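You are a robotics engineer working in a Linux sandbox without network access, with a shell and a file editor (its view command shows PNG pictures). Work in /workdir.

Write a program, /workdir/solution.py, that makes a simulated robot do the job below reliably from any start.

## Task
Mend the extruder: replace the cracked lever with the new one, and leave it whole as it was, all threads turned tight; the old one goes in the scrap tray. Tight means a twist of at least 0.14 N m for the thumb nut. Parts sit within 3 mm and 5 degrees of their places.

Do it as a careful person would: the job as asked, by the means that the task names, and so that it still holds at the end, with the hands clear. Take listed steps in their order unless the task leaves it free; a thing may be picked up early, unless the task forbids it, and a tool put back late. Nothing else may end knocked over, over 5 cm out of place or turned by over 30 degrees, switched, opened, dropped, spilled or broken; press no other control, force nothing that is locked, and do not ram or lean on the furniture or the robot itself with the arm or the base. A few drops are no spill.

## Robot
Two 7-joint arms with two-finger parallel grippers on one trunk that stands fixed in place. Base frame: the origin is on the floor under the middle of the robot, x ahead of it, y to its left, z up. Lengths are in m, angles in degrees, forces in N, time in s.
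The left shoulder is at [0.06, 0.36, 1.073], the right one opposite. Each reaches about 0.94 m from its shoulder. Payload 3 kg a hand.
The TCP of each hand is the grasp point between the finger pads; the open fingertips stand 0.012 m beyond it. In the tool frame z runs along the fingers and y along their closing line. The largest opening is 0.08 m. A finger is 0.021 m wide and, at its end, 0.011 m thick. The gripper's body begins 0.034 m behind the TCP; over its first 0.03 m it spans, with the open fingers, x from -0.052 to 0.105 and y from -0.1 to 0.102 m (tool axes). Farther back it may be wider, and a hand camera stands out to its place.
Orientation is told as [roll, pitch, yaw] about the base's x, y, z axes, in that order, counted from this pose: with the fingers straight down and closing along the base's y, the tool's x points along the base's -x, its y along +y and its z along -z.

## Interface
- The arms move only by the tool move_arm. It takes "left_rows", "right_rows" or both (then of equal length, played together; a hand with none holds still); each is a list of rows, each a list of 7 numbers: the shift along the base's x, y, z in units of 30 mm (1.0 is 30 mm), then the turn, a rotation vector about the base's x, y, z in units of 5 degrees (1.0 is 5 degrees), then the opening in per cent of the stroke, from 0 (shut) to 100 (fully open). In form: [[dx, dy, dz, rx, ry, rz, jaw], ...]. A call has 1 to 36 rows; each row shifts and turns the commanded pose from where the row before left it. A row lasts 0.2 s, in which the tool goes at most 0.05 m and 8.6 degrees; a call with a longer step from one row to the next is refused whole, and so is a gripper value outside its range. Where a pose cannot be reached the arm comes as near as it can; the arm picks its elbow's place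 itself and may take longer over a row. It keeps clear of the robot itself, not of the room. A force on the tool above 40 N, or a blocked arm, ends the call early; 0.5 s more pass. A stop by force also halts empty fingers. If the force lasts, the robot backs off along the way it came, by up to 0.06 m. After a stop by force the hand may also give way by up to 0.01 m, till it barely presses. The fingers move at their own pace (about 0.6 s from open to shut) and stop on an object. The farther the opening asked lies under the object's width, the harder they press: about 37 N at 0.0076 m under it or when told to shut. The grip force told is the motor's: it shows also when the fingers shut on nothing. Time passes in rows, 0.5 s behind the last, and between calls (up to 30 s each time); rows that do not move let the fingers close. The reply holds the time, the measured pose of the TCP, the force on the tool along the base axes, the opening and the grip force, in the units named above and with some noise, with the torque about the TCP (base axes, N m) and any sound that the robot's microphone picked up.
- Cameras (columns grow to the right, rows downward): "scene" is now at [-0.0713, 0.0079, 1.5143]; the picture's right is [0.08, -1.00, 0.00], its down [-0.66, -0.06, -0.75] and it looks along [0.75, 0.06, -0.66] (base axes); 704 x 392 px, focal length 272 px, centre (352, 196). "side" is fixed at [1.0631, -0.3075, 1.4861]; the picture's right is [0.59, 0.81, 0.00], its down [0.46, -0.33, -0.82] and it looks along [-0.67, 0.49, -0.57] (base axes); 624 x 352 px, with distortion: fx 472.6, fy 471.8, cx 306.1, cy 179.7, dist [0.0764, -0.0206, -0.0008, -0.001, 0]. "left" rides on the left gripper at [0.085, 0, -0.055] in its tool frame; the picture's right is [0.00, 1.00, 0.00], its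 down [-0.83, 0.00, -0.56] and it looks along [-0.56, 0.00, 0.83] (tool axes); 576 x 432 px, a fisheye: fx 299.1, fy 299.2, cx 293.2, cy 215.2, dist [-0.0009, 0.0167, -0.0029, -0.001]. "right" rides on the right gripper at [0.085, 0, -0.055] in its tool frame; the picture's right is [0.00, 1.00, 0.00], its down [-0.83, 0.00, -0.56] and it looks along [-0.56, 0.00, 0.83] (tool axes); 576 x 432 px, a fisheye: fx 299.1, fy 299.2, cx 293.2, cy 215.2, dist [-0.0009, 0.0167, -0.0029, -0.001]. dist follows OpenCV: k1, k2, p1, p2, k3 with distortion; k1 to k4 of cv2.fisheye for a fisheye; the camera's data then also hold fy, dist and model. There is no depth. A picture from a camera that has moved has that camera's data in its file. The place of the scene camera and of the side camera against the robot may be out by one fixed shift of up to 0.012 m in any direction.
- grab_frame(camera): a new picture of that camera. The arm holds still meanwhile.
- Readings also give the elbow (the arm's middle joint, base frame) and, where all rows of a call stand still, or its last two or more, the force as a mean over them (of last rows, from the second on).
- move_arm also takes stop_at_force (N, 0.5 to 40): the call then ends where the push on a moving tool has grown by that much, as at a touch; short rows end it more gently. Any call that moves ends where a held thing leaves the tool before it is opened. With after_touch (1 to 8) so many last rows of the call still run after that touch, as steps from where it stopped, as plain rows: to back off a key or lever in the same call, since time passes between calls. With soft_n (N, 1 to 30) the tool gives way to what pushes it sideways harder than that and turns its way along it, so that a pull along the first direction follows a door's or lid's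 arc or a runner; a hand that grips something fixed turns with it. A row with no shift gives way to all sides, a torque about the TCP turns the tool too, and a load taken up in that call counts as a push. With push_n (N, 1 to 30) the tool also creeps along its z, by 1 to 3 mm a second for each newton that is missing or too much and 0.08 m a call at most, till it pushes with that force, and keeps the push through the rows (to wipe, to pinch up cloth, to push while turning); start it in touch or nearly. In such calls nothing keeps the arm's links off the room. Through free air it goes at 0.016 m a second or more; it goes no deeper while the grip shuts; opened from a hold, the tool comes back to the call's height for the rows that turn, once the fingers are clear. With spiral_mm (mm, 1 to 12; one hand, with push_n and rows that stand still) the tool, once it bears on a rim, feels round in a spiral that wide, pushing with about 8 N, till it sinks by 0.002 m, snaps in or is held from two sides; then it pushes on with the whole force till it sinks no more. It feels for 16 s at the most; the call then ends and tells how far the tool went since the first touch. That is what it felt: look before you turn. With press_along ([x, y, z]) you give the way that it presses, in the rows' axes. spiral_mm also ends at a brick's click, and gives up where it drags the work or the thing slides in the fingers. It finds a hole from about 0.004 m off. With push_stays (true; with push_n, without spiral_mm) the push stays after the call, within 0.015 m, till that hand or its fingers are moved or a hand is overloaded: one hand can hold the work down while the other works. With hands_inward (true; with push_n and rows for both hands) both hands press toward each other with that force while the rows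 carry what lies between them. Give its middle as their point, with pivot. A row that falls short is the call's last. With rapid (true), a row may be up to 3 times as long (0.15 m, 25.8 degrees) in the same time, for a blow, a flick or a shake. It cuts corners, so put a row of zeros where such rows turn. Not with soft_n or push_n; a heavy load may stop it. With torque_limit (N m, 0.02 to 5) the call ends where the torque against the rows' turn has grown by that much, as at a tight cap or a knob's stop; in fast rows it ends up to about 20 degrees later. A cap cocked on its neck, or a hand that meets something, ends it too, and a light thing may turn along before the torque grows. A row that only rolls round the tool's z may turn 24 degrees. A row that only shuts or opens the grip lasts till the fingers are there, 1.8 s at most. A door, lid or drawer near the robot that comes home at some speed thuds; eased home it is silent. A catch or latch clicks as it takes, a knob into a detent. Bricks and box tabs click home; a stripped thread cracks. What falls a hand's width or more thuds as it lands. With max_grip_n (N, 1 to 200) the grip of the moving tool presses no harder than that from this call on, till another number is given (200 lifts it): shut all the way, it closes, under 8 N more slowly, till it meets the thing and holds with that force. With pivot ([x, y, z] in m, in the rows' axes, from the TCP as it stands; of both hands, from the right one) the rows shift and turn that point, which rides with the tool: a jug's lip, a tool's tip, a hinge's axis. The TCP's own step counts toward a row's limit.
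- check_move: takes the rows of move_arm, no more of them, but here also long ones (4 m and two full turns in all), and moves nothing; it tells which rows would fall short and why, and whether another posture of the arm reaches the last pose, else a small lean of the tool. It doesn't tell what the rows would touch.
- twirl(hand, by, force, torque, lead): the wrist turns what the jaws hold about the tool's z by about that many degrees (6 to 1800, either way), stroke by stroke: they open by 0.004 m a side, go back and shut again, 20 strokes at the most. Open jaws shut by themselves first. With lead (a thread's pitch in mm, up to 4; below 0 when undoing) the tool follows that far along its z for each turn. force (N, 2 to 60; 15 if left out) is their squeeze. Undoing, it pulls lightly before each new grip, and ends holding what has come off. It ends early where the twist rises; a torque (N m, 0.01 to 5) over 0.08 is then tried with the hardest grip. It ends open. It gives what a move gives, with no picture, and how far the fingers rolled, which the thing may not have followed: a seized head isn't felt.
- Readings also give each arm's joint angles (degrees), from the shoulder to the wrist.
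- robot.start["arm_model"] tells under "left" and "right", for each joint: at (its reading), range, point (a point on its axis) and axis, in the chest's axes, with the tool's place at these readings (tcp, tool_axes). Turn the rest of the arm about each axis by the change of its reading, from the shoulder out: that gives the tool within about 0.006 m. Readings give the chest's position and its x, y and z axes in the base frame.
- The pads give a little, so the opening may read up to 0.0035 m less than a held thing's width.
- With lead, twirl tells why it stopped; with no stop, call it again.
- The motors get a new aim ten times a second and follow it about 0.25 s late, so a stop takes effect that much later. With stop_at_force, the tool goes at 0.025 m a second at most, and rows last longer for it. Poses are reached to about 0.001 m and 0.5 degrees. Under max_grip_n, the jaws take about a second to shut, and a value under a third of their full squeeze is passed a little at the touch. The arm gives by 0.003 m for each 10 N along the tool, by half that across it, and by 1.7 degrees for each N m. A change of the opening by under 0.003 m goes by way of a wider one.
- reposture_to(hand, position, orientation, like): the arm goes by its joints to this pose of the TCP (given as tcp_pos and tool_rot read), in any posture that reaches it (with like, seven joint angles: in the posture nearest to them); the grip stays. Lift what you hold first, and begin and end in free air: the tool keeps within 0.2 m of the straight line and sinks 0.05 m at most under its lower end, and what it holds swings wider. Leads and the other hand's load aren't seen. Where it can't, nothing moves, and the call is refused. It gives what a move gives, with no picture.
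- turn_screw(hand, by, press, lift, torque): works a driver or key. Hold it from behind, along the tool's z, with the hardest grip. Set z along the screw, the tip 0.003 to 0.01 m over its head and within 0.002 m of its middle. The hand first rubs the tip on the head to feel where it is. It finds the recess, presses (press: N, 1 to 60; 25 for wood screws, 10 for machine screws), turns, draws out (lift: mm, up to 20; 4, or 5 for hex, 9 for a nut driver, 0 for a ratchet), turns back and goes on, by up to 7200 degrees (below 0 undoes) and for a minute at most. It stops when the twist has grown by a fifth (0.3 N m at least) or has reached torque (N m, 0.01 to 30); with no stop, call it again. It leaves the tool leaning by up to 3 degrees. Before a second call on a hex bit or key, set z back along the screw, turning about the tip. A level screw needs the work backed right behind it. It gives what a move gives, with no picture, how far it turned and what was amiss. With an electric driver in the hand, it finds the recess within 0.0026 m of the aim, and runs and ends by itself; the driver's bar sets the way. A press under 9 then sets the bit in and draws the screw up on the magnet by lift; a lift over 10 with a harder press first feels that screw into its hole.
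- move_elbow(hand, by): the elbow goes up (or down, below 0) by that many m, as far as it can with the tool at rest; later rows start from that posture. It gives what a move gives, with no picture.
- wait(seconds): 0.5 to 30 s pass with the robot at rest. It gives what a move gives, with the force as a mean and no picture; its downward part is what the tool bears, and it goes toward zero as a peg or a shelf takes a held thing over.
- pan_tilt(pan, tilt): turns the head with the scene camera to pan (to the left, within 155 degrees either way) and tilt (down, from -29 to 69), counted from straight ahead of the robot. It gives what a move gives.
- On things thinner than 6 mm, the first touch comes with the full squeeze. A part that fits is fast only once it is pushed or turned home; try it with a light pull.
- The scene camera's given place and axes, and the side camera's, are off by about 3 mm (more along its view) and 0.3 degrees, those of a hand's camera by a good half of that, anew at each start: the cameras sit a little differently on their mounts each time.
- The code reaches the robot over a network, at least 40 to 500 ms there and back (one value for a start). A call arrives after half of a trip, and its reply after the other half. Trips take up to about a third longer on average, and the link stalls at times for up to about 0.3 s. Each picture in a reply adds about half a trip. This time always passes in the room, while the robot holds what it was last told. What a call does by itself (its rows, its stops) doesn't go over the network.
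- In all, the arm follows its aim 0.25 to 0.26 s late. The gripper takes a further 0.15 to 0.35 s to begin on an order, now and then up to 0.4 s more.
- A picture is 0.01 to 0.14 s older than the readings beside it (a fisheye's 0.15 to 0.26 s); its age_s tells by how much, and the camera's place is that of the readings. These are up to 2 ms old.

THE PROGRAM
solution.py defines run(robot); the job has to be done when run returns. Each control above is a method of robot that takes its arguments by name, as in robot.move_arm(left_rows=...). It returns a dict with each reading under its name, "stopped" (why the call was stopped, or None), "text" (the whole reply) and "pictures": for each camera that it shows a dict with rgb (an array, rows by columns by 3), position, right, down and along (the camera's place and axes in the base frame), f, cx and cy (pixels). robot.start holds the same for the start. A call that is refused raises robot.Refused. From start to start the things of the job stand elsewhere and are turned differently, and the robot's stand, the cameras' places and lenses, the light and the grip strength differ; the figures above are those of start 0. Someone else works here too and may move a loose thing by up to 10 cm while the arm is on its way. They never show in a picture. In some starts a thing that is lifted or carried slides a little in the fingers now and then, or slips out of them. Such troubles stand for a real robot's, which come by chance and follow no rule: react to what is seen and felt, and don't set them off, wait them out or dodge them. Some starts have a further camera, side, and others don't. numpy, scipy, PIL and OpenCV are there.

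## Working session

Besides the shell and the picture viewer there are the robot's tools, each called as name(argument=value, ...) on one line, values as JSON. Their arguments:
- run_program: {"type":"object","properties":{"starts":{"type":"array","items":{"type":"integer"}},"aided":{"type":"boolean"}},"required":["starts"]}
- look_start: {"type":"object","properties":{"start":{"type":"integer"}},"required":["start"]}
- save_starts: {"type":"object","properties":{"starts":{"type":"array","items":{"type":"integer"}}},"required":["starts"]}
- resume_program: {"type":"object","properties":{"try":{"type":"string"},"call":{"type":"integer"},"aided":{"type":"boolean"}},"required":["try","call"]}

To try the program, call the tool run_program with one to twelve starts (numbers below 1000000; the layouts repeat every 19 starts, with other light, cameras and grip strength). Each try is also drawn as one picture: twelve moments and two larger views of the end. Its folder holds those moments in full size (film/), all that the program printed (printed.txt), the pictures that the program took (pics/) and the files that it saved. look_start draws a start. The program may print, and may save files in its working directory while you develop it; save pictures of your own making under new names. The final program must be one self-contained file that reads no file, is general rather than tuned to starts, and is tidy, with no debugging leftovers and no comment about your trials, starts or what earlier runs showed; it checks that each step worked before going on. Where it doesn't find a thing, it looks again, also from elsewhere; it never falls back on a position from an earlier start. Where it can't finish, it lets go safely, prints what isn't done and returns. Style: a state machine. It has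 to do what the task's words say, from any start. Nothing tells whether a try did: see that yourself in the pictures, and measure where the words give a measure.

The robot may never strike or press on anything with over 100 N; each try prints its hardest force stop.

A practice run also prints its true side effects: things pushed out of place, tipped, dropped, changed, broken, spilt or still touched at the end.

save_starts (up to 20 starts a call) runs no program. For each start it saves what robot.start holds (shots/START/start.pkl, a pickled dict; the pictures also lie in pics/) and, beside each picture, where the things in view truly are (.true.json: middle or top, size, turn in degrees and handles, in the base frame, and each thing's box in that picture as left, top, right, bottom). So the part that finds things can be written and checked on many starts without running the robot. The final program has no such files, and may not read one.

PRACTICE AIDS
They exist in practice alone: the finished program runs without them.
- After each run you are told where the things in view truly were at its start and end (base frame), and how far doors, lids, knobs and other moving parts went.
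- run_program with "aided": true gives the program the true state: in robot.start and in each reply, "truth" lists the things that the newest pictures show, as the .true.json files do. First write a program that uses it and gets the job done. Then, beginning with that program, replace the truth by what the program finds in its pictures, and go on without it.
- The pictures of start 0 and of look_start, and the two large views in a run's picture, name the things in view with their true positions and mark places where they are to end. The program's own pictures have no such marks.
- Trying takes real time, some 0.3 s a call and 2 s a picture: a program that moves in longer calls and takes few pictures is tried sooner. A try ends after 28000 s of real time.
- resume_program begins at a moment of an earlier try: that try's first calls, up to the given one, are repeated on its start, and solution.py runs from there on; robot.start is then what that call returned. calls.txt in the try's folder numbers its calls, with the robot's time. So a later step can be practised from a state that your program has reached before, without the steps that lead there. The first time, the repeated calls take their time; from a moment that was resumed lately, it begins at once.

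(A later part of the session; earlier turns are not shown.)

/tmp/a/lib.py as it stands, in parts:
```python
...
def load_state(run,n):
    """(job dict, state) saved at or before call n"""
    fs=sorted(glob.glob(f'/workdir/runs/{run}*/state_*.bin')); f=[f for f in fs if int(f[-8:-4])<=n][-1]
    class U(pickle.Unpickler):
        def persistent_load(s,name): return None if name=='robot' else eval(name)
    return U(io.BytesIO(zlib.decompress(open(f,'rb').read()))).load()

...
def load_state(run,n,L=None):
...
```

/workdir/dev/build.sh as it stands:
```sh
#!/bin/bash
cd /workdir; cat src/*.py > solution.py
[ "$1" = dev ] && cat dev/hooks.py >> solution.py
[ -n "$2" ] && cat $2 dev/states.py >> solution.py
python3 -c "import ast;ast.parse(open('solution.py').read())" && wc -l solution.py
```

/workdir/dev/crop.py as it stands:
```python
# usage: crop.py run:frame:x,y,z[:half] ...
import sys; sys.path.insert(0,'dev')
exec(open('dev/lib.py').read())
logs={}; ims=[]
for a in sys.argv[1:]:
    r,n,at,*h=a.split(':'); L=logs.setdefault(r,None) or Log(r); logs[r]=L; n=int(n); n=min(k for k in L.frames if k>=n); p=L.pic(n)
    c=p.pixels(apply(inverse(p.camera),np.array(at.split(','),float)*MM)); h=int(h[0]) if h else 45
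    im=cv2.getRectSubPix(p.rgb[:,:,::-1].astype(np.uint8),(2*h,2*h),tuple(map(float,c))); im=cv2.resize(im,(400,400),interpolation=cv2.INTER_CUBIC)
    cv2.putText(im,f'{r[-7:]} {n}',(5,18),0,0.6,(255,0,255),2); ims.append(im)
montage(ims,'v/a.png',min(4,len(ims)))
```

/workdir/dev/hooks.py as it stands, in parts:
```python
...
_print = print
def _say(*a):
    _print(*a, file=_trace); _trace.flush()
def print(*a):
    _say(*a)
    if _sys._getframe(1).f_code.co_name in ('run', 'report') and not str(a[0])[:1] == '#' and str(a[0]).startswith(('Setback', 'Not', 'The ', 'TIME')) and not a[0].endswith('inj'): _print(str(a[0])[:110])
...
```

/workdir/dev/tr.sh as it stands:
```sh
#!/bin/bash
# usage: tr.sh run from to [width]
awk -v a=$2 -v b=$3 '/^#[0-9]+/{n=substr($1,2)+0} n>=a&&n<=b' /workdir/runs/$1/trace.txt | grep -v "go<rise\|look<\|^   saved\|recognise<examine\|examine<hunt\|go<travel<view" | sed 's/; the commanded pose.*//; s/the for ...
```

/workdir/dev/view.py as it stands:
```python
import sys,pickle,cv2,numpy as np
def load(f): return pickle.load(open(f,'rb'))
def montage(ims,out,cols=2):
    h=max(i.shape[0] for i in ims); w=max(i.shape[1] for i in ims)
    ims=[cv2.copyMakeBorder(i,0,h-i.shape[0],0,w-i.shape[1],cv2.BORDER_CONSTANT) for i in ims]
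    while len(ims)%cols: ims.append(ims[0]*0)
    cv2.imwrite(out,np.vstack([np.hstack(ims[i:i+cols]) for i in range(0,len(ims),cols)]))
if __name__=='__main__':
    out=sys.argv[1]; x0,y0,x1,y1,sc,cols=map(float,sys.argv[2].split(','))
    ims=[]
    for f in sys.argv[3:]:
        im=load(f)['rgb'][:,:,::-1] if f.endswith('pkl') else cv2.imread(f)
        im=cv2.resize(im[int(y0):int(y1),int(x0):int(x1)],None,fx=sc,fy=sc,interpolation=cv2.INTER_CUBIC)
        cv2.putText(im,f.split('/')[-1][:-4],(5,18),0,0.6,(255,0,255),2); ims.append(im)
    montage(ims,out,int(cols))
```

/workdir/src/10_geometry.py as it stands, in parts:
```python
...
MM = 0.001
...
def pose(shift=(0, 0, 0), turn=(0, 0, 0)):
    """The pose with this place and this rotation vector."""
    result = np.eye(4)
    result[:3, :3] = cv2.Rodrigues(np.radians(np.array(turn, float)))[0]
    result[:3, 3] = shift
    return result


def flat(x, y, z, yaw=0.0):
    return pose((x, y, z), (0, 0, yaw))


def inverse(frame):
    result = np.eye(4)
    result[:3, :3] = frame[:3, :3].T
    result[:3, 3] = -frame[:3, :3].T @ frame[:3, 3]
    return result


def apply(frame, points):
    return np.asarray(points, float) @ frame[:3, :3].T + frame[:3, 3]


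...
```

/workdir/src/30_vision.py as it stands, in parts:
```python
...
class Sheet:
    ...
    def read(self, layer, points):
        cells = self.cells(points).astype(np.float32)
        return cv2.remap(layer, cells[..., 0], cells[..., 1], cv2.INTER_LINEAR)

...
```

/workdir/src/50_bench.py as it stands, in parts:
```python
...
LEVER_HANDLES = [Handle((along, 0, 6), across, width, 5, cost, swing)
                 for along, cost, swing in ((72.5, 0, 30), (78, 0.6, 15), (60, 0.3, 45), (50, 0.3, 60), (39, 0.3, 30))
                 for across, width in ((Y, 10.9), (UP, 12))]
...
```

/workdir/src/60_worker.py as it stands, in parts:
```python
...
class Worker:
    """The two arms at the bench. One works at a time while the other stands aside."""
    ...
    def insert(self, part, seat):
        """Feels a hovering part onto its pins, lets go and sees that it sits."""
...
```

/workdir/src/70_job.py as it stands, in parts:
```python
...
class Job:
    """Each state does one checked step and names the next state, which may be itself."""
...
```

View /workdir/v/a.png

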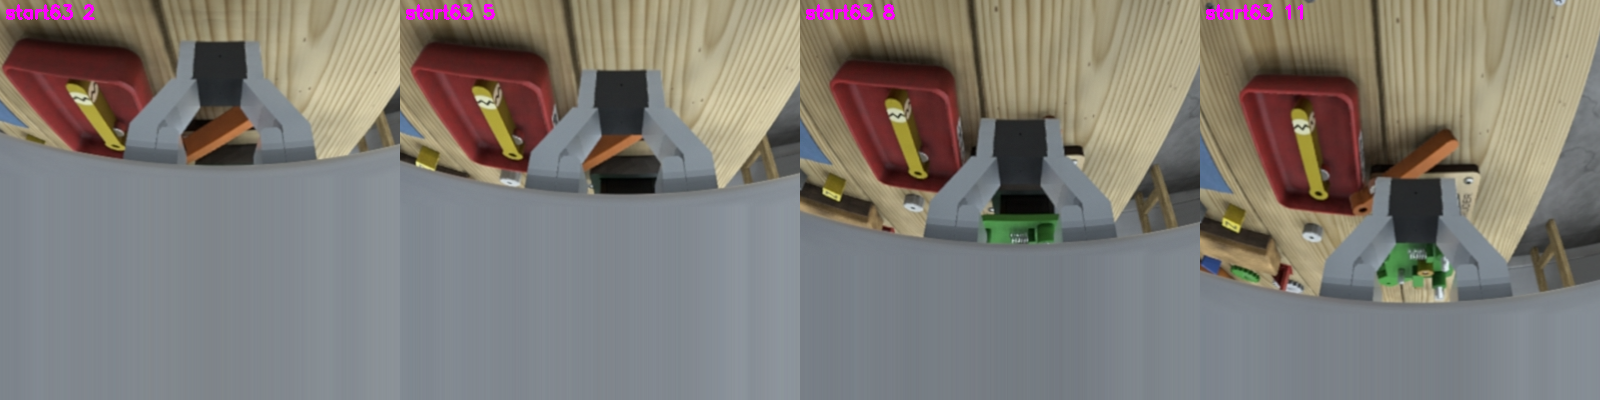

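```bash
cd /workdir; cat > dev/slide.py <<'E'

# ===== practice-only: grips askew now and then without the program knowing, as if the part had slid =====
import random as _random
_job_init = Job.__init__
def _init(self, robot):
    global _JOB; _JOB = self; _job_init(self, robot); _random.seed(str(robot.start['left_tcp_pos']) + str(robot.start['pictures']['left']['rgb'].sum()))
Job.__init__ = _init
_take, _seen = Worker.take, collections.Counter()
def _askew(self, part, move):
    _seen[part] += 1
    g = move.grip
    if _seen[part] <= 2 and _random.random() < 0.7:
        lever = part.handles is LEVER_HANDLES
        far = np.sign(apply(g.held, part.middle)[0]) if lever else _random.choice((1, -1))
        angle = far * _random.uniform(10, 22); up = _random.uniform(0, 3) + 10.5 * math.sin(math.radians(abs(angle)))
        tool = g.tool @ flat(0, 0, -up * MM) @ pose(turn=(0, angle, 0))
        move = move._replace(grip=g._replace(tool=tool))
        _print(f'SLIDE #{self.arm.robot.n} {part.name} {angle:.0f} deg {up:.1f} mm'); _say(f'SLIDE {part.name} {angle:.0f} {up:.1f}')
    return _take(self, part, move)
Worker.take = _askew
E
python3 - <<'E'
import sys; sys.path.insert(0,'dev')
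exec(open('dev/lib.py').read())
d,s=load_state('028_start63',436); b=d['bench']; part=b.new_lever
held=part.held; tool=inverse(held)
far=np.sign(apply(held,part.middle)[0]); t2=tool@pose(turn=(0,far*17,0))
# true held is inverse(t2); with the hand at the planned pose:
hand=part.arm.tool
print(far,(hand@held)[:3,3],(hand@inverse(t2))[:3,3])
E
dev/build.sh dev dev/slide.py
```

```text
-1.0 [ 0.544 -0.116  0.919] [ 0.539 -0.121  0.898]
2184 solution.py
```

run_program(starts=[63,68,46,50], aided=true)

```text
start 63: the program ran to its end; ended at 1060 s after 543 calls; force stops 0; side effects: none; picture: runs/031_start63/film.png
truly, at the start (base frame, m): new lever middle [0.467, -0.15, 0.906], turned -44.0 degrees; extruder cover middle [0.595, -0.058, 0.975], turned -135.0 degrees; drive gear middle [0.593, -0.055, 0.96], turned -135.0 degrees; thumb nut middle [0.605, -0.025, 0.979], turned -135.0 degrees; thumb nut middle [0.563, -0.068, 0.979], turned -135.0 degrees; cracked lever middle [0.592, -0.08, 0.96], turned -135.0 degrees; scrap tray top [0.602, -0.165, 0.904], turned -138.0 degrees; glass cleaner bottle trigger middle [0.807, -0.523, 1.08], turned to -0.0 degrees (shut 0.0, open 20.0); scrap tray middle [0.602, -0.165, 0.911], turned -138.0 degrees; cleaning cloth middle [0.725, -0.332, 0.901]; printed cube middle [0.76, -0.173, 0.91], turned 13.0 degrees; glass cleaner bottle middle [0.82, -0.495, 1.012], turned 65.0 degrees; printed cube middle [0.803, -0.216, 0.91], turned 50.0 degrees; printed knob middle [0.866, -0.265, 0.913], turned 87.0 degrees; sanding block middle [0.827, -0.148, 0.915], turned -55.0 degrees; printed bracket middle [0.866, -0.081, 0.92], turned -61.0 degrees
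truly, at the end (base frame, m): new lever middle [0.592, -0.08, 0.96], turned -135.0 degrees; extruder cover middle [0.754, -0.078, 0.906], turned -124.0 degrees; drive gear middle [0.593, -0.055, 0.96], turned -135.0 degrees; thumb nut middle [0.709, -0.102, 0.906], turned -132.0 degrees; thumb nut middle [0.644, 0.059, 0.906], turned -149.0 degrees; cracked lever middle [0.602, -0.164, 0.91], turned -138.0 degrees; scrap tray top [0.602, -0.165, 0.904], turned -138.0 degrees
truly, parts that move: glass cleaner bottle trigger turns from 0 (shut) to 20 (open) degrees: -0 at the start, -0 to -0 on the way, -0 at the end
SLIDE #132 cover 20 deg 4.3 mm
Setback (lift off the cover): stopped in row 11 (right hand): the held thing left the tool; the commanded pose
SLIDE #162 cracked lever -13 deg 5.3 mm
SLIDE #182 new lever -10 deg 3.9 mm
SLIDE #227 cover 15 deg 3.0 mm
Setback (refit the cover): stopped in row 6 (right hand): the force on the tool changed by as much as was aske
Setback (refit the cover): stopped in row 5 (right hand): the force on the tool changed by as much as was aske
Setback (refit the cover): stopped in row 5 (right hand): the force on the tool changed by as much as was aske
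Setback (refit the cover): stopped in row 5 (right hand): the force on the tool changed by as much as was aske
Setback (refit the cover): stopped in row 6 (right hand): the force on the tool changed by as much as was aske
Setback (refit the cover): stopped in row 5 (right hand): the force on the tool changed by as much as was aske
Setback (refit the cover): stopped in row 6 (right hand): the force on the tool changed by as much as was aske
Setback (refit the cover): stopped in row 6 (right hand): the force on the tool changed by as much as was aske
Setback (refit the cover): stopped in row 5 (right hand): the force on the tool changed by as much as was aske
Setback (refit the cover): stopped in row 5 (right hand): the force on the tool changed by as much as was aske
Setback (refit the cover): stopped in row 5 (right hand): the force on the tool changed by as much as was aske
Setback (refit the cover): stopped in row 5 (right hand): the force on the tool changed by as much as was aske
Not done: refit the cover; tighten the thumb nuts; inspect the work

start 68: the program ran to its end; ended at 721 s after 395 calls; force stops 0; side effects: none; picture: runs/031_start68/film.png
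truly, at the start (base frame, m): new lever middle [0.651, 0.08, 0.906], turned -44.0 degrees; extruder cover middle [0.595, 0.013, 0.975], turned -135.0 degrees; drive gear middle [0.593, 0.016, 0.96], turned -135.0 degrees; thumb nut middle [0.605, 0.045, 0.979], turned -135.0 degrees; thumb nut middle [0.563, 0.003, 0.979], turned -135.0 degrees; cracked lever middle [0.592, -0.009, 0.96], turned -135.0 degrees; scrap tray top [0.518, -0.084, 0.904], turned 83.0 degrees; cleaning cloth middle [0.725, -0.261, 0.901]; glass cleaner bottle trigger middle [0.807, -0.452, 1.08], turned to -0.0 degrees (shut 0.0, open 20.0); printed cube middle [0.76, -0.103, 0.91], turned 13.0 degrees; scrap tray middle [0.518, -0.084, 0.911], turned 83.0 degrees; printed cube middle [0.803, -0.145, 0.91], turned 50.0 degrees; glass cleaner bottle middle [0.82, -0.424, 1.012], turned 65.0 degrees; sanding block middle [0.827, -0.078, 0.915], turned -55.0 degrees; printed knob middle [0.866, -0.194, 0.913], turned 87.0 degrees; printed block middle [0.884, -0.318, 0.917], turned -135.0 degrees
truly, at the end (base frame, m): new lever middle [0.593, -0.01, 0.96], turned -134.0 degrees; extruder cover middle [0.596, 0.013, 0.975], turned -135.0 degrees; drive gear middle [0.593, 0.016, 0.96], turned -135.0 degrees; thumb nut middle [0.605, 0.045, 0.979], turned -84.0 degrees; thumb nut middle [0.563, 0.003, 0.979], turned -85.0 degrees; cracked lever middle [0.517, -0.082, 0.91], turned -97.0 degrees; scrap tray top [0.518, -0.084, 0.904], turned 83.0 degrees
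truly, parts that move: glass cleaner bottle trigger turns from 0 (shut) to 20 (open) degrees: -0 at the start, -0 to -0 on the way, -0 at the end; clip lever turns from 0 (shut) to 35 (open) degrees: -0 at the start, -0 to -0 on the way, -0 at the end
SLIDE #132 cover 22 deg 4.9 mm
Setback (lift off the cover): stopped in row 19 (left hand): the held thing left the tool; the commanded pose 
SLIDE #165 cracked lever 21 deg 6.4 mm
SLIDE #187 new lever 11 deg 3.0 mm
Setback (fit the new lever): the left arm did not arrive
SLIDE #217 cover 16 deg 3.6 mm
SLIDE #293 thumb nut -11 deg 2.2 mm
SLIDE #316 thumb nut -21 deg 5.8 mm
The extruder is mended.

start 46: the program ran to its end; ended at 1238 s after 556 calls; force stops 0; side effects: none; picture: runs/031_start46/film.png
truly, at the start (base frame, m): new lever middle [0.552, -0.028, 0.906], turned -2.0 degrees; extruder cover middle [0.666, 0.084, 0.975], turned -135.0 degrees; thumb nut middle [0.676, 0.116, 0.979], turned -135.0 degrees; thumb nut middle [0.634, 0.074, 0.979], turned -135.0 degrees; cracked lever middle [0.663, 0.062, 0.96], turned -135.0 degrees; scrap tray top [0.72, -0.03, 0.904], turned -135.0 degrees; cleaning cloth middle [0.796, -0.191, 0.901]; glass cleaner bottle trigger middle [0.878, -0.381, 1.08], turned to -0.0 degrees (shut 0.0, open 20.0); scrap tray middle [0.72, -0.03, 0.911], turned -135.0 degrees; glass cleaner bottle middle [0.891, -0.353, 1.012], turned 65.0 degrees; printed cube middle [0.831, -0.032, 0.91], turned 13.0 degrees; printed cube middle [0.873, -0.074, 0.91], turned 50.0 degrees; printed knob middle [0.937, -0.124, 0.913], turned 87.0 degrees; sanding block middle [0.898, -0.007, 0.915], turned -55.0 degrees; printed block middle [0.955, -0.247, 0.917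], turned -135.0 degrees
truly, at the end (base frame, m): new lever middle [0.663, 0.061, 0.96], turned -135.0 degrees; extruder cover middle [0.666, 0.083, 0.975], turned -135.0 degrees; drive gear middle [0.663, 0.086, 0.96], turned -135.0 degrees; thumb nut middle [0.676, 0.116, 0.979], turned -44.0 degrees; thumb nut middle [0.634, 0.074, 0.979], turned -64.0 degrees; cracked lever middle [0.72, -0.027, 0.91], turned -135.0 degrees; scrap tray top [0.72, -0.03, 0.904], turned -135.0 degrees
truly, parts that move: glass cleaner bottle trigger turns from 0 (shut) to 20 (open) degrees: -0 at the start, -0 to -0 on the way, -0 at the end
SLIDE #123 cover 20 deg 4.1 mm
SLIDE #145 cracked lever 20 deg 5.0 mm
SLIDE #188 cover 18 deg 3.6 mm
SLIDE #216 thumb nut 17 deg 3.9 mm
Setback (tighten the thumb nuts): the thumb nut does not take its thread
Setback (tighten the thumb nuts): the thumb nut does not take its thread
Setback (tighten the thumb nuts): stopped in row 24 (left hand): the held thing left the tool; the commanded p
SLIDE #338 thumb nut -16 deg 4.7 mm
Setback (tighten the thumb nuts): stopped in row 16 (right hand): the held thing left the tool; the commanded 
The extruder is mended.

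start 50: the program ran to its end; ended at 868 s after 430 calls; force stops 0; side effects: none; picture: runs/031_start50/film.png
truly, at the start (base frame, m): new lever middle [0.648, 0.071, 0.906], turned 55.0 degrees; extruder cover middle [0.56, -0.023, 0.975], turned -135.0 degrees; drive gear middle [0.557, -0.02, 0.96], turned -135.0 degrees; thumb nut middle [0.57, 0.01, 0.979], turned -135.0 degrees; thumb nut middle [0.528, -0.033, 0.979], turned -135.0 degrees; cracked lever middle [0.557, -0.045, 0.96], turned -135.0 degrees; scrap tray top [0.551, -0.198, 0.904], turned -139.0 degrees; glass cleaner bottle trigger middle [0.772, -0.487, 1.08], turned to -0.0 degrees (shut 0.0, open 20.0); glass cleaner bottle middle [0.785, -0.46, 1.012], turned 65.0 degrees; cleaning cloth middle [0.69, -0.297, 0.901]; scrap tray middle [0.551, -0.198, 0.911], turned -139.0 degrees; printed cube middle [0.767, -0.18, 0.91], turned 50.0 degrees; printed cube middle [0.725, -0.138, 0.91], turned 13.0 degrees; printed knob middle [0.831, -0.23, 0.913], turned 87.0 degrees; printed block middle [0.849, -0.354, 0.917], turned -135.0 degrees; wing nut middle [0.908, -0.542, 1.117], turned -128.0 degrees
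truly, at the end (base frame, m): new lever middle [0.557, -0.045, 0.96], turned -135.0 degrees; extruder cover middle [0.56, -0.023, 0.975], turned -137.0 degrees; thumb nut middle [0.57, 0.01, 0.979], turned -112.0 degrees; thumb nut middle [0.528, -0.033, 0.979], turned 53.0 degrees; cracked lever middle [0.55, -0.197, 0.91], turned -140.0 degrees; scrap tray top [0.55, -0.197, 0.904], turned -139.0 degrees; glass cleaner bottle trigger middle [0.772, -0.487, 1.08], turned to -0.0 degrees (shut 0.0, open 20.0); scrap tray middle [0.55, -0.197, 0.911], turned -139.0 degrees
truly, parts that move: glass cleaner bottle trigger turns from 0 (shut) to 20 (open) degrees: -0 at the start, -0 to -0 on the way, -0 at the end
SLIDE #148 cracked lever -15 deg 4.2 mm
SLIDE #170 new lever 13 deg 2.9 mm
Setback (fit the new lever): the right arm did not arrive
SLIDE #175 new lever 11 deg 3.1 mm
SLIDE #200 cover 19 deg 5.2 mm
SLIDE #226 thumb nut 12 deg 4.8 mm
Setback (tighten the thumb nuts): the thumb nut does not take its thread
The extruder is mended.
```

```bash
cd /workdir; dev/tr.sh 031_start63 232 275 210 | grep -v "fit fitted\|fit recog\|TRUE [^e]" | head -70
```

```text
#233 417.5 R go<take<_askew n1 d[ 1.16 -1.15 -2.8 ] r-0 | [767.7 -62.3 946.2] [0.5, -7.0, 56.3] F[0.1, 1.0, 0.2] T-0.01 g66.4/0 j7 -34
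#234 419.4 R go<take<_askew n6 d[ -0.64 0.05 -27.2 ] r0 | [766.5 -63. 927.6] [0.4, -7.0, 56.3] F[-0.3, 0.3, 0.7] T0.0 g66.4/0 j7 -34 STOP stopped in row 6 (right hand): FORCE
Setback (refit the cover): stopped in row 6 (right hand): FORCE
Recover
Refit the cover
 plan direct cover 0.3s cost inf None
 plan stopover cover 0.5s cost inf None
 plan direct cover 0.3s cost inf None
#255 463.5 R go<park<use n14 d[-350.2 -358.7 228.1] r-110 | [ 389.9 -400.3 1255.3] [0.4, 0.0, -0.1] F[0.3, 0.6, -0.7] T-0.03 g80.0/0 j7 -6
#256 465.3 L raise_elbow<park<use | [ 390.2 400.5 1253.8] [0.0, -0.1, 0.1] F[0.7, 0.6, -0.2] T-0.01 g79.9/0 j7 -8 !left hand out of reach, approached as far as the arm can: row 1
#257 466.1 L go<park<use n1 d[-0.1 -0.4 -0.7] r-0 | [ 390. 400.3 1253. ] [0.0, -0.1, 0.1] F[0.2, -0.6, 0.9] T0.02 g79.9/0 j7 -8
#258 469.7 R go<travel<take n14 d[ 377.83 339.12 -229.67] r56 | [ 771.9 -60.9 1024.7] [0.1, -22.0, 56.2] F[0.7, 0.1, -0.5] T0.03 g67.0/0 j7 -40
#259 473.6 R go<travel<take n6 d[ -4.17 -0.28 -80.4 ] r0 | [764.5 -61.6 944.7] [0.1, -22.0, 56.7] F[-0.1, -0.3, 0.0] T-0.04 g67.0/0 j7 -43
#262 476.2 R go<take<_askew n1 d[ 3.1 0.26 -0.47] r-0 | [767.5 -61. 943.3] [0.1, -21.9, 56.3] F[-0.2, 0.7, 1.0] T0.01 g67.0/0 j7 -42
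#263 477.8 R go<take<_askew n6 d[ 0. -0.24 -27.07] r0 | [767.9 -61. 930.6] [0.0, -21.9, 56.3] F[-0.5, 0.1, 0.0] T0.02 g67.0/0 j7 -42 STOP stopped in row 5 (right hand): FORCE
Setback (refit the cover): stopped in row 5 (right hand): FORCE
Recover
Refit the cover
```

```bash
cd /workdir; dev/tr.sh 031_start63 132 162 210 | grep -v "fit fitted\|TRUE [^e]" | cut -c1-170| tail -22; grep -n "TRUE extruder cover" runs/031_start63/trace.txt | tail -8; python3 dev/crop.py 031_start63:231:754,-78,906:130 031_start63:251:754,-78,906:130 031_start63:253:754,-78,906:130 031_start63:260:754,-78,906:130
```

```text
 fit recognise<sight<put grey q 0.90 e 0.9 at [644.59 58.59 906.28] yaw 30.5 lean 0.0 moved [ 0.11 -0.15 -0.02 -0.01 0.03 0.51]
 fit recognise<sight<put grey q 0.71 e 0.5 at [643.81 58.14 906.28] yaw -149.3 lean 180.0 moved [-0.68 -0.6 -0.02 0.01 0. 0.7 ]
Lift off the cover
 plan stopover cover 1.9s cost 4.6 right grip [ 0. 14. 21.34] lean [ 0. -8. 0.] yaw 180 -> uv [-151.8 31.61 8.4 ] 15
SLIDE cover 20 4.3
#134 244.0 R go<travel<take n4 d[ -40.23 -126.8 -0.5 ] r15 | [ 603.2 -68.6 1024.7] [0.1, 12.3, 45.1] F[-0.6, 0.2, -0.1] T-0.02 g22.4/0 j7 -16
#135 244.8 R go<travel<take n1 d[ 1.57 -0.2 -3.8 ] r-0 | [ 605.5 -69.4 1021.2] [0.0, 12.4, 45.0] F[0.0, -0.3, -0.4] T-0.01 g22.4/0 j7 -16
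 fit recognise<sight<take green q 0.97 e 1.6 at [595.81 -58.83 975.76] yaw -135.2 lean 0.1 moved [ 0.52 -0.35 0.05 0.06 -0.07 -0.21]
#138 248.3 R go<take<_askew n6 d[ -0.27 0.1 -28.24] r-0 | [605.8 -68.1 992.9] [0.0, 12.5, 45.0] F[0.6, 0.9, 0.2] T0.0 g22.4/0 j7 -16
#139 249.3 R shift<align<take n2 d[-0.57 -1.1 0. ] r0 | [605.7 -69.5 993. ] [0.0, 12.4, 45.0] F[-0.4, -0.2, 0.7] T0.01 g22.4/0 j7 -16
#140 250.6 R shift<set_fingers<take n1 d[0. 0. 0.] r0 | [605.5 -69.2 993.1] [0.0, 12.4, 45.0] F[0.09, 1.19, 0.37] T-0.08 g10.9/36 j7 -16
#141 252.6 R shift<take<_askew n7 d[ 0. 0. 20.] r0 | [ 605.8 -68.4 1012.9] [0.0, 12.4, 45.0] F[0.1, 0.1, -0.8] T0.0 g10.9/36 j7 -16
 plan stopover cover 1.0s cost 4.8 right grip [-0.1 14. 21.43] lean [ 0. -8. 0.] yaw 180 -> uv [-140.47 65.55 8.4 ] -75
#142 257.1 R carry<hover n24 d[128.23 50.79 -66.17] r-75 | [719. -27. 969.6] [0.0, 12.5, 45.0] F[-0.9, -0.8, 0.2] T0.01 g0.2/28 j7 -18 STOP stopped in row 11 (right hand)
 TRUE extruder cover ((0.754, -0.078, 0.906), -124.0, 163)
Setback (lift off the cover): stopped in row 11 (right hand): the held thing left the tool
Recover
#143 258.3 R shift<set_fingers<recover n1 d[0. 0. 0.] r0 | [718.8 -26.7 969.7] [0.0, 12.4, 45.0] F[-0.06, -0.03, -0.08] T-0.03 g6.0/0 j7 -18
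Lift off the cover
Put the cracked lever in the scrap tray
 plan direct cracked lever 0.6s cost 0.6 right grip [72.5 0. 13. ] lean [0. 0. 0.] yaw 180 -> uv [69.59 78.39 10.04] -3
SLIDE cracked lever -13 5.3
5:      TRUE extruder cover ((0.595, -0.058, 0.975), -135.0, 0)
151:      TRUE extruder cover ((0.596, -0.059, 0.975), -135.0, 0)
180:      TRUE extruder cover ((0.754, -0.078, 0.906), -124.0, 163)
```

View /workdir/v/a.png

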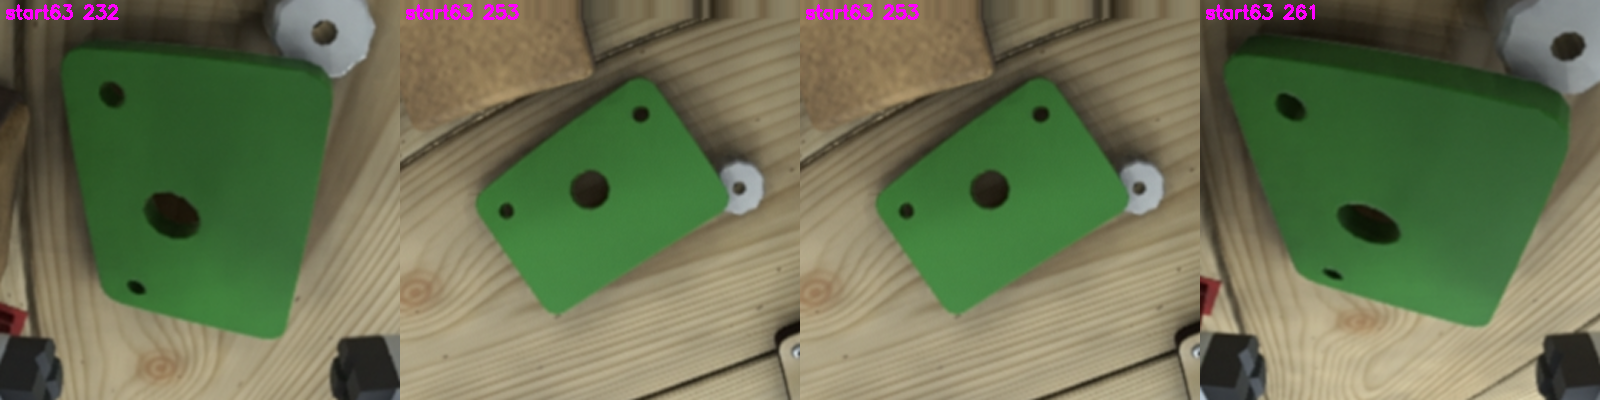

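```bash
cd /workdir; dev/tr.sh 031_start50 170 176 230 | grep -v "fit fitted\|TRUE [^n]" ; echo; dev/tr.sh 031_start68 187 193 230 | grep -v "fit fitted\|TRUE [^n]"
```

```text
 fit recognise<sight<put yellow q 0.82 e 1.5 at [ 550.92 -196.38 910.18] yaw -140.0 lean 0.0 moved [-0.45 -0.32 -0.02 -0.01 0.01 -0.58]
Fit the new lever
 plan direct new lever 0.5s cost 1.8 right grip [72.5 0. 13. ] lean [0. 0. 0.] yaw 0 -> uv [18.07 12.85 60. ] 0
SLIDE new lever 13 2.9
#172 329.6 R go<travel<take n9 d[115.69 303.18 -0.8 ] r14 | [ 641.2 81.9 1025.1] [0.1, 13.3, 54.4] F[-0.6, 0.1, 0.0] T0.01 g22.0/0 j7 -10
#173 333.7 R go<travel<take n6 d[ 26.12 18.45 -81.32] r0 | [659. 95.2 948.6] [0.2, 13.4, 54.8] F[-0.8, -0.5, -0.7] T-0.02 g22.0/0 j7 -13 !right hand out of reach, approached as far as the arm can: row 6 (row 6: the arm is stretche
#174 334.8 R go<travel<take n1 d[ 8.32 5.15 -4.82] r-0 | [659. 94.5 947.9] [0.2, 13.4, 54.8] F[0.5, -0.1, -0.7] T0.03 g22.0/0 j7 -13 !right hand out of reach, approached as far as the arm can: row 1 (row 1: the arm is stretched; s
Setback (fit the new lever): the right arm did not arrive
Recover
Fit the new lever
 plan direct new lever 0.2s cost 2.3 right grip [72.5 0. 13. ] lean [0. 0. 0.] yaw 0 -> uv [18.07 12.85 60. ] 0
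SLIDE new lever 11 3.1
#176 337.7 R go<travel<take n1 d[ 6.27 4.26 -0. ] r-0 | [ 649. 86.2 1025.7] [-0.3, 11.6, 54.2] F[0.8, -0.9, -0.6] T0.02 g22.0/0 j7 -12

 fit recognise<sight<put yellow q 0.82 e 1.5 at [516.7 -81.92 910.18] yaw -96.6 lean 0.0 moved [-0.08 0.49 0.08 -0.01 -0. 0.17]
Fit the new lever
 plan direct new lever 2.3s cost 4.9 left grip [78. 0. 16.06] lean [ 0. 22. 0.] yaw 0 -> uv [18.07 12.85 60. ] 0
 plan stopover new lever 3.6s cost 7.2 left grip [78. 0. 16.06] lean [ 0. 22. 0.] yaw 0 -> uv [ 30.46 105.67 6. ] 15
SLIDE new lever 11 3.0
#189 347.7 L go<travel<take n10 d[129.85 185.44 0.41] r68 | [ 644.7 69.4 1025.8] [0.1, 32.6, -28.3] F[0.7, 0.4, 0.3] T0.01 g27.8/0 j7 3
#190 351.4 L go<travel<take n6 d[ 37.34 -16.78 -79.01] r-0 | [663.5 61.9 955.7] [0.0, 32.8, -28.6] F[0.0, 0.4, -0.1] T-0.01 g27.8/0 j7 1 !left hand out of reach, approached as far as the arm can: row 6 (row 6: the arm is stretched
#191 352.8 L go<travel<take n2 d[18.54 -9.28 -8.91] r-0 | [665.4 60.2 949.1] [0.2, 32.5, -28.7] F[0.6, 0.4, -0.6] T-0.03 g27.8/0 j7 1 !left hand out of reach, approached as far as the arm can: row 2 (row 2: the arm is stretched; s
Setback (fit the new lever): the left arm did not arrive
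Recover
Fit the new lever
 plan direct new lever 1.4s cost 5.4 left grip [78. 0. 16.06] lean [ 0. 22. 0.] yaw 0 -> uv [18.07 12.85 60. ] 0
 plan stopover new lever 4.8s cost 8.2 left grip [78. 0. 16.06] lean [ 0. 22. 0.] yaw 0 -> uv [ 30.46 105.67 6. ] 15
#193 361.1 L go<travel<take n2 d[ 35.44 -17.43 0.11] r-0 | [ 681.3 52.8 1026.9] [0.2, 22.1, -28.7] F[-0.4, 0.3, -0.5] T-0.02 g27.8/0 j7 2
```

```bash
cd /workdir; dev/tr.sh 031_start50 233 300 200 | grep -v "fit fitted\|fit recog\|TRUE [^t]" | head -90
```

```text
#233 440.3 R shift<align<take n2 d[-0.69 -0.07 0. ] r0 | [ 647.4 -117.5 918.4] [0.1, 12.7, 90.7] F[1.3, -1.4, -0.7] T0.06 g30.9/0 j7 -45
#234 441.7 R shift<set_fingers<take n1 d[0. 0. 0.] r0 | [ 647.5 -117.6 918.8] [-0.1, 12.5, 90.6] F[0.96, -0.5, 0.21] T0.02 g19.1/39 j7 -45
#235 443.2 R shift<take<_askew n4 d[ 0. 0. 20.] r0 | [ 647.6 -117.3 938.8] [-0.1, 12.6, 90.6] F[1.0, 0.0, -0.3] T0.0 g19.1/39 j7 -46
 plan direct thumb nut 0.0s cost 0.1 right grip [ 0.09 0. 13.46] lean [0. 0. 0.] yaw 0 -> uv [-30. -16. 99.] -144
#236 447.4 R carry<hover<fit_nuts n15 d[-77.06 127.42 67.85] r-10 | [ 569.7 10. 1006.2] [-0.1, 0.0, 81.0] F[0.7, -0.3, -0.2] T-0.03 g19.1/39 j7 -32
 TRUE thumb nut ((0.57, 0.012, 0.994), 154.0, 13)
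 fit check_hold<hover<fit_nuts grey q 0.50 e -0.0 at [569.45 5.02 998.46] yaw 81.0 lean 0.1 moved [ 4.59 -0.27 0.19 0.01 -0.03 -0.01]
 fit check_hold<hover<fit_nuts grey q 0.66 e 0.4 at [569.98 8.48 996.27] yaw 81.0 lean 5.9 moved [ 1.86 -0.25 2.41 0.01 -5.95 -0.02]
 plan direct thumb nut 0.0s cost 0.1 right grip [ 2.19 0.25 15.66] lean [0.01 5.95 0. ] yaw -0 -> uv [-30. -16. 99.] -108
#239 452.1 R carry<hover<fit_nuts n9 d[-0.58 2.17 2.76] r36 | [ 568.5 12. 1008.7] [0.1, 5.9, 116.5] F[0.3, 0.0, -0.2] T0.05 g19.1/39 j7 -62
 TRUE thumb nut ((0.568, 0.013, 0.996), -171.0, 7)
 fit check_hold<hover<fit_nuts grey q 0.64 e 0.3 at [569.87 10.08 998.99] yaw 116.4 lean 0.1 moved [ 0.05 -0.18 0.06 0.02 -0.01 -0.02]
 fit check_hold<hover<fit_nuts grey q 0.66 e 0.4 at [569.28 11.22 997.99] yaw 116.4 lean 1.2 moved [-1.13 -0.16 0.89 0.03 -1.11 -0.03]
#242 458.1 R roll<start_thread<fit_nuts n16 d[ 0.74 -3.99 0. ] r127 | [ 569.5 7.6 1008.7] [-0.1, 5.8, -116.3] F[0.1, 0.6, -0.6] T0.03 g19.1/39 j7 -182
#243 459.4 R go<centre_over<start_thread n3 d[ 0.42 0.23 -11.29] r0 | [570.1 7.3 997.7] [0.4, 6.0, -115.9] F[0.2, 0.1, -0.1] T0.0 g19.1/39 j7 -182
#244 460.6 R shift<align<centre_over n2 d[-0.26 0.56 0. ] r0 | [570.1 8.3 997.8] [0.4, 6.0, -115.9] F[-0.7, 0.0, -0.3] T0.02 g19.1/39 j7 -182
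#245 462.2 R shift<sink<start_thread n10 d[ 0. 0. -10.89] r0 | [569.9 8.3 996. ] [0.4, 6.0, -115.9] F[-0.2, -0.3, 0.0] T0.04 g19.1/39 j7 -182 STOP stopped in row 4 (right hand): FORCE
 TRUE thumb nut ((0.569, 0.007, 0.984), -44.0, 7)
#246 463.4 R shift<sink<start_thread n8 d[ 0. 0. -9.09] r0 | [569.8 8.3 996. ] [0.4, 6.0, -115.9] F[-0.2, 0.1, -0.4] T0.02 g19.1/39 j7 -182 STOP stopped in row 2 (right hand): FORCE
#247 464.4 R shift<start_thread<fit_nuts n1 d[ 0. 0. -0.8] r0 | [569.9 8.4 996. ] [0.4, 6.0, -115.9] F[0.0, -0.3, 2.9] T-0.02 g19.1/39 j7 -182
#248 472.1 R roll<stroke<start_thread n35 d[2.62 0.96 0. ] r-284 | [572.1 9.7 996. ] [0.0, 6.1, -40.6] F[0.2, 1.1, 3.5] T-0.02 g19.1/39 j7 79
#249 474.1 R shift<is_held_back<start_thread n6 d[0. 0. 8.] r0 | [ 572. 10.3 1003.6] [0.0, 6.0, -40.4] F[0.4, 0.8, -0.1] T-0.04 g19.1/39 j7 78
 TRUE thumb nut ((0.573, 0.01, 0.991), 32.0, 7)
 fit check_hold<start_thread<fit_nuts grey q 0.54 e 0.1 at [570.18 11.49 993.68] yaw -40.4 lean 0.0 moved [-0.09 0.16 0. -0.02 -0.04 0.01]
 fit check_hold<start_thread<fit_nuts grey q 0.59 e 0.2 at [570.84 11.01 993.1 ] yaw -40.4 lean 2.2 moved [-0.58 0.21 0.46 -0.07 -2.22 0.02]
 fit check_hold<start_thread<fit_nuts grey q 0.48 e -0.1 at [569.89 11.71 994.13] yaw -40.4 lean 2.9 moved [-0.19 0.13 -0.34 -0.03 -7.11 0.01]
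 fit check_hold<start_thread<fit_nuts grey q 0.63 e 0.3 at [572.53 9.6 991.52] yaw -40.4 lean 8.0 moved [-1.93 0.23 1.76 -0.07 2. 0.01]
 fit check_hold<start_thread<fit_nuts grey q 0.31 e -0.4 at [567.58 13.52 996.08] yaw -40.4 lean 21.9 moved [-0.16 0.02 -0.88 -0.02 -3.16 0.01]
 fit check_hold<start_thread<fit_nuts grey q 0.54 e 0.1 at [574.41 7.9 990.97] yaw -40.4 lean 21.0 moved [-2.27 0.16 2.33 -0.03 3.97 -0.01]
 fit check_hold<start_thread<fit_nuts grey q 0.19 e -0.5 at [566.38 14.5 999.76] yaw -40.3 lean 44.4 moved [-1.21 0. -1.86 0.01 -0.61 -0.01]
 fit check_hold<start_thread<fit_nuts grey q 0.36 e -0.3 at [575.75 6.73 993.68] yaw -40.3 lean 45.0 moved [-0.02 0.14 1.26 -0.03 -0.01 -0.03]
 fit check_hold<start_thread<fit_nuts grey q 0.29 e -0.5 at [568.88 12.63 984.19] yaw -40.4 lean 0.5 moved [ 0.49 0.16 1.63 -0.07 0.47 0.03]
 fit check_hold<start_thread<fit_nuts grey q 0.26 e -0.6 at [566.97 14.21 985.61] yaw -40.4 lean 6.6 moved [ 2.6 0.13 0.69 -0.07 -3.43 0.03]
 fit check_hold<start_thread<fit_nuts grey q 0.26 e -0.6 at [570.36 11.23 982.66] yaw -40.4 lean 4.9 moved [-1.39 0.07 2.89 -0.03 5.04 0.02]
 fit check_hold<start_thread<fit_nuts grey q 0.22 e -0.7 at [565.88 15.02 988.71] yaw -40.4 lean 29.7 moved [-0.46 0.05 -0.55 -0.04 4.65 0.05]
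 fit check_hold<start_thread<fit_nuts grey q 0.19 e -0.7 at [572.69 9.27 984.96] yaw -40.4 lean 25.6 moved [ 0.15 0.09 0.77 -0.05 -0.63 0.01]
 fit check_hold<start_thread<fit_nuts grey q 0.19 e -0.5 at [565.33 15.31 991.25] yaw -40.3 lean 44.9 moved [-0.81 -0.06 -1.2 0.02 -0.17 -0.04]
 fit check_hold<start_thread<fit_nuts grey q 0.23 e -0.6 at [574.38 7.77 985.76] yaw -40.4 lean 44.5 moved [ 0.72 0.04 1.27 -0.03 0.49 0. ]
#252 484.7 R roll<start_thread<fit_nuts n33 d[-3.1 -0.58 0. ] r267 | [ 569.6 8.3 1004. ] [0.0, 5.8, -133.4] F[1.5, 0.0, -0.6] T0.01 g19.1/39 j7 -166
#253 485.9 R go<centre_over<start_thread n2 d[-0.36 -0.03 -6.58] r0 | [568.3 9.9 996.9] [0.1, 6.0, -133.5] F[0.0, -0.5, -0.3] T0.0 g19.1/39 j7 -165
#254 487.1 R shift<align<centre_over n2 d[ 0.92 -1.61 0. ] r0 | [569.3 7.9 996.7] [0.1, 5.9, -133.5] F[-0.4, -0.3, 0.1] T0.03 g19.1/39 j7 -165
#255 488.3 R shift<sink<start_thread n9 d[ 0. 0. -9.78] r0 | [569.3 7.9 996.1] [0.1, 5.9, -133.5] F[-0.9, -0.2, 0.1] T0.02 g19.1/39 j7 -165 STOP stopped in row 2 (right hand): FORCE
 TRUE thumb nut ((0.568, 0.007, 0.984), -61.0, 7)
#256 489.3 R shift<start_thread<fit_nuts n1 d[ 0. 0. -0.8] r0 | [569.4 8. 996. ] [0.2, 6.0, -133.5] F[-0.2, 0.2, 2.8] T0.02 g19.1/39 j7 -165
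#257 496.7 R roll<stroke<start_thread n33 d[3.09 0.44 0. ] r-268 | [572.3 7. 996.3] [0.3, 6.5, -41.7] F[-0.5, 0.4, 2.3] T0.01 g19.1/39 j7 78
#258 498.7 R shift<is_held_back<start_thread n6 d[0. 0. 8.] r0 | [ 572. 6.9 1003.1] [0.3, 6.4, -41.5] F[-0.6, -0.1, -0.2] T0.0 g19.1/38 j7 78
 TRUE thumb nut ((0.573, 0.006, 0.99), 31.0, 6)
 fit check_hold<start_thread<fit_nuts grey q 0.62 e 0.3 at [570.15 8.28 993.26] yaw -41.5 lean 0.5 moved [-0.01 0.09 0.03 -0.01 -0.03 0.01]
 fit check_hold<start_thread<fit_nuts grey q 0.65 e 0.4 at [571.5 7.19 991.88] yaw -41.6 lean 2.2 moved [-1.44 0.16 1.18 -0.04 -2.57 0.03]
#261 508.1 R roll<start_thread<fit_nuts n33 d[-3.27 -0.26 0. ] r267 | [ 569.2 7.7 1003.2] [0.4, 6.3, -135.2] F[0.6, -0.4, -0.4] T-0.01 g19.1/39 j7 -164
#262 509.3 R go<centre_over<start_thread n2 d[-0.08 0.69 -5.75] r0 | [569. 8. 996.9] [0.0, 6.0, -134.6] F[-0.1, 0.0, 0.4] T0.0 g19.1/39 j7 -165
#263 510.7 R shift<sink<start_thread n9 d[ 0. 0. -9.95] r0 | [569.3 7.9 996.1] [0.0, 6.0, -134.6] F[0.3, 0.1, 0.2] T-0.01 g19.1/39 j7 -165 STOP stopped in row 3 (right hand): FORCE
 TRUE thumb nut ((0.568, 0.007, 0.984), -62.0, 7)
#264 512.0 R shift<sink<start_thread n8 d[ 0. 0. -9.15] r0 | [569.2 7.8 996.1] [0.0, 6.0, -134.6] F[-0.1, 0.4, 1.1] T-0.02 g19.1/39 j7 -165 STOP stopped in row 3 (right hand): FORCE
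#265 513.0 R shift<start_thread<fit_nuts n1 d[ 0. 0. -0.8] r0 | [569.3 7.9 996.1] [0.0, 6.0, -134.6] F[-0.5, -0.3, 2.7] T-0.01 g19.1/38 j7 -165
#266 520.4 R roll<stroke<start_thread n33 d[3.09 0.34 0. ] r-268 | [571.9 8.6 996. ] [-0.4, 6.1, -43.1] F[-0.1, -0.6, 3.3] T-0.01 g19.1/40 j7 80
#267 522.4 R shift<is_held_back<start_thread n6 d[0. 0. 8.] r0 | [ 572.7 8.6 1002.8] [-0.4, 6.1, -42.8] F[0.1, 0.8, 0.2] T0.02 g19.1/39 j7 80
 TRUE thumb nut ((0.574, 0.008, 0.99), 29.0, 6)
 fit check_hold<start_thread<fit_nuts grey q 0.63 e 0.3 at [571.13 9.82 992.89] yaw -42.8 lean 0.4 moved [-0.2 0.08 0.04 -0.01 -0.02 0.01]
 fit check_hold<start_thread<fit_nuts grey q 0.66 e 0.4 at [572.6 8.54 991.35] yaw -42.8 lean 2.7 moved [-1.82 0.14 1.32 -0.04 -2.71 0.03]
#270 532.0 R roll<start_thread<fit_nuts n33 d[-2.82 -0.38 0. ] r269 | [ 569.3 7.9 1003.6] [-0.2, 5.8, -134.0] F[-0.2, 0.5, 0.5] T-0.01 g19.1/39 j7 -167
#271 533.1 R go<centre_over<start_thread n2 d[-0.06 0.65 -6.09] r0 | [569.2 8.6 997.4] [0.2, 6.1, -133.5] F[-0.4, -0.5, -0.2] T0.02 g19.1/40 j7 -166
#272 534.5 R shift<sink<start_thread n9 d[ 0. 0. -10.39] r0 | [569.3 8.5 996. ] [0.2, 6.1, -133.5] F[-0.5, 0.6, 0.5] T0.03 g19.1/39 j7 -166 STOP stopped in row 3 (right hand): FORCE
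 TRUE thumb nut ((0.568, 0.008, 0.983), -61.0, 6)
#273 535.8 R shift<sink<start_thread n8 d[ 0. 0. -8.99] r0 | [569.2 8.5 996. ] [0.2, 6.1, -133.5] F[-0.2, 0.6, 0.3] T-0.01 g19.1/39 j7 -166 STOP stopped in row 3 (right hand): FORCE
#274 536.8 R shift<start_thread<fit_nuts n1 d[ 0. 0. -0.8] r0 | [569.3 8.6 995.9] [0.2, 6.2, -133.5] F[-0.1, 0.8, 2.6] T-0.02 g19.1/39 j7 -166
#275 544.1 R roll<stroke<start_thread n33 d[2.85 0.15 0. ] r-269 | [571.7 8.5 996. ] [-0.1, 6.4, -43.1] F[-1.3, 0.2, 3.0] T0.0 g19.1/39 j7 79
#276 546.1 R shift<is_held_back<start_thread n6 d[0. 0. 8.] r0 | [ 571.1 8.4 1003.1] [-0.1, 6.4, -42.8] F[0.2, 0.1, -0.7] T0.0 g19.1/39 j7 79
 TRUE thumb nut ((0.572, 0.008, 0.99), 29.0, 6)
 fit check_hold<start_thread<fit_nuts grey q 0.57 e 0.2 at [569.81 9.71 993.39] yaw -42.8 lean 0.3 moved [-0.18 0.2 -0.01 -0.02 -0.05 0.01]
 fit check_hold<start_thread<fit_nuts grey q 0.61 e 0.3 at [570.62 9. 992.6 ] yaw -42.8 lean 2.1 moved [-0.92 0.22 0.62 -0.06 -2.44 0.03]
 fit check_hold<start_thread<fit_nuts grey q 0.54 e 0.1 at [569.33 10.1 993.94] yaw -42.8 lean 2.5 moved [ 0.11 0.16 -0.45 -0.02 -7.82 0.02]
 fit check_hold<start_thread<fit_nuts grey q 0.59 e 0.2 at [570.97 8.68 992.12] yaw -42.8 lean 7.6 moved [-0.49 0.23 1.04 -0.07 2.06 0.01]
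 fit check_hold<start_thread<fit_nuts grey q 0.28 e -0.5 at [567.09 11.93 995.83] yaw -42.8 lean 20.7 moved [ 0.15 -0.02 -1.1 0.01 -4.62 -0.01]
 fit check_hold<start_thread<fit_nuts grey q 0.57 e 0.2 at [573.69 6.13 990.91] yaw -42.8 lean 20.8 moved [-2.06 0.21 2.2 -0.04 3.88 -0.01]
 fit check_hold<start_thread<fit_nuts grey q 0.17 e -0.5 at [565.27 13.63 999.52] yaw -42.9 lean 46.7 moved [-0.48 -0.01 -1.68 0.02 1.37 -0.03]
 fit check_hold<start_thread<fit_nuts grey q 0.38 e -0.3 at [575.05 4.72 993.45] yaw -42.7 lean 44.7 moved [-0.05 0.1 1.4 -0.02 -0.04 -0.03]
 fit check_hold<start_thread<fit_nuts grey q 0.30 e -0.5 at [567.73 11.55 984.67] yaw -42.8 lean 2.4 moved [ 0.95 0.14 1.01 -0.05 2.05 0.04]
 fit check_hold<start_thread<fit_nuts grey q 0.30 e -0.5 at [566.67 12.29 984.33] yaw -42.8 lean 9.1 moved [ 1.5 -0.01 1.7 0.03 -1.24 -0.01]
 fit check_hold<start_thread<fit_nuts grey q 0.25 e -0.6 at [569.3 10.03 982.94] yaw -42.8 lean 3.7 moved [-0.87 0.09 2.44 -0.06 5.91 0.02]
 fit check_hold<start_thread<fit_nuts grey q 0.21 e -0.7 at [565.83 13.14 988.71] yaw -42.9 lean 29.4 moved [-0.79 0.02 -1.05 -0.02 4.08 0.02]
 fit check_hold<start_thread<fit_nuts grey q 0.18 e -0.8 at [572.21 7.35 984.53] yaw -42.8 lean 24.9 moved [-0.15 0.1 0.98 -0.06 -0.26 0.02]
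 fit check_hold<start_thread<fit_nuts grey q 0.03 e -0.8 at [564.04 14.76 989.47] yaw -42.9 lean 45.3 moved [ 0.24 -0. 0.3 0. -0.09 -0. ]
 fit check_hold<start_thread<fit_nuts grey q 0.10 e -0.9 at [573.4 6.05 988.05] yaw -42.7 lean 44.1 moved [ 1.3 -0.03 -1.06 0.02 0.5 0. ]
Setback (tighten the thumb nuts): the thumb nut does not take its thread
Recover
#279 551.8 R shift<is_held_back<recover n6 d[0. 0. 8.] r0 | [ 572. 8.9 1011.2] [-0.1, 6.4, -42.8] F[0.4, -0.1, 1.4] T0.03 g19.1/39 j7 79
 TRUE thumb nut ((0.573, 0.008, 0.998), 29.0, 6)
 fit check_hold<recover<g grey q 0.77 e 0.6 at [ 570.99 10.12 1001.09] yaw -42.8 lean 0.3 moved [-0.28 0.13 0.07 -0.01 -0.02 0.01]
 fit check_hold<recover<g grey q 0.81 e 0.7 at [572.64 8.6 999.25] yaw -42.8 lean 2.3 moved [-2.26 0.13 1.63 -0.01 -2.64 0.02]
```

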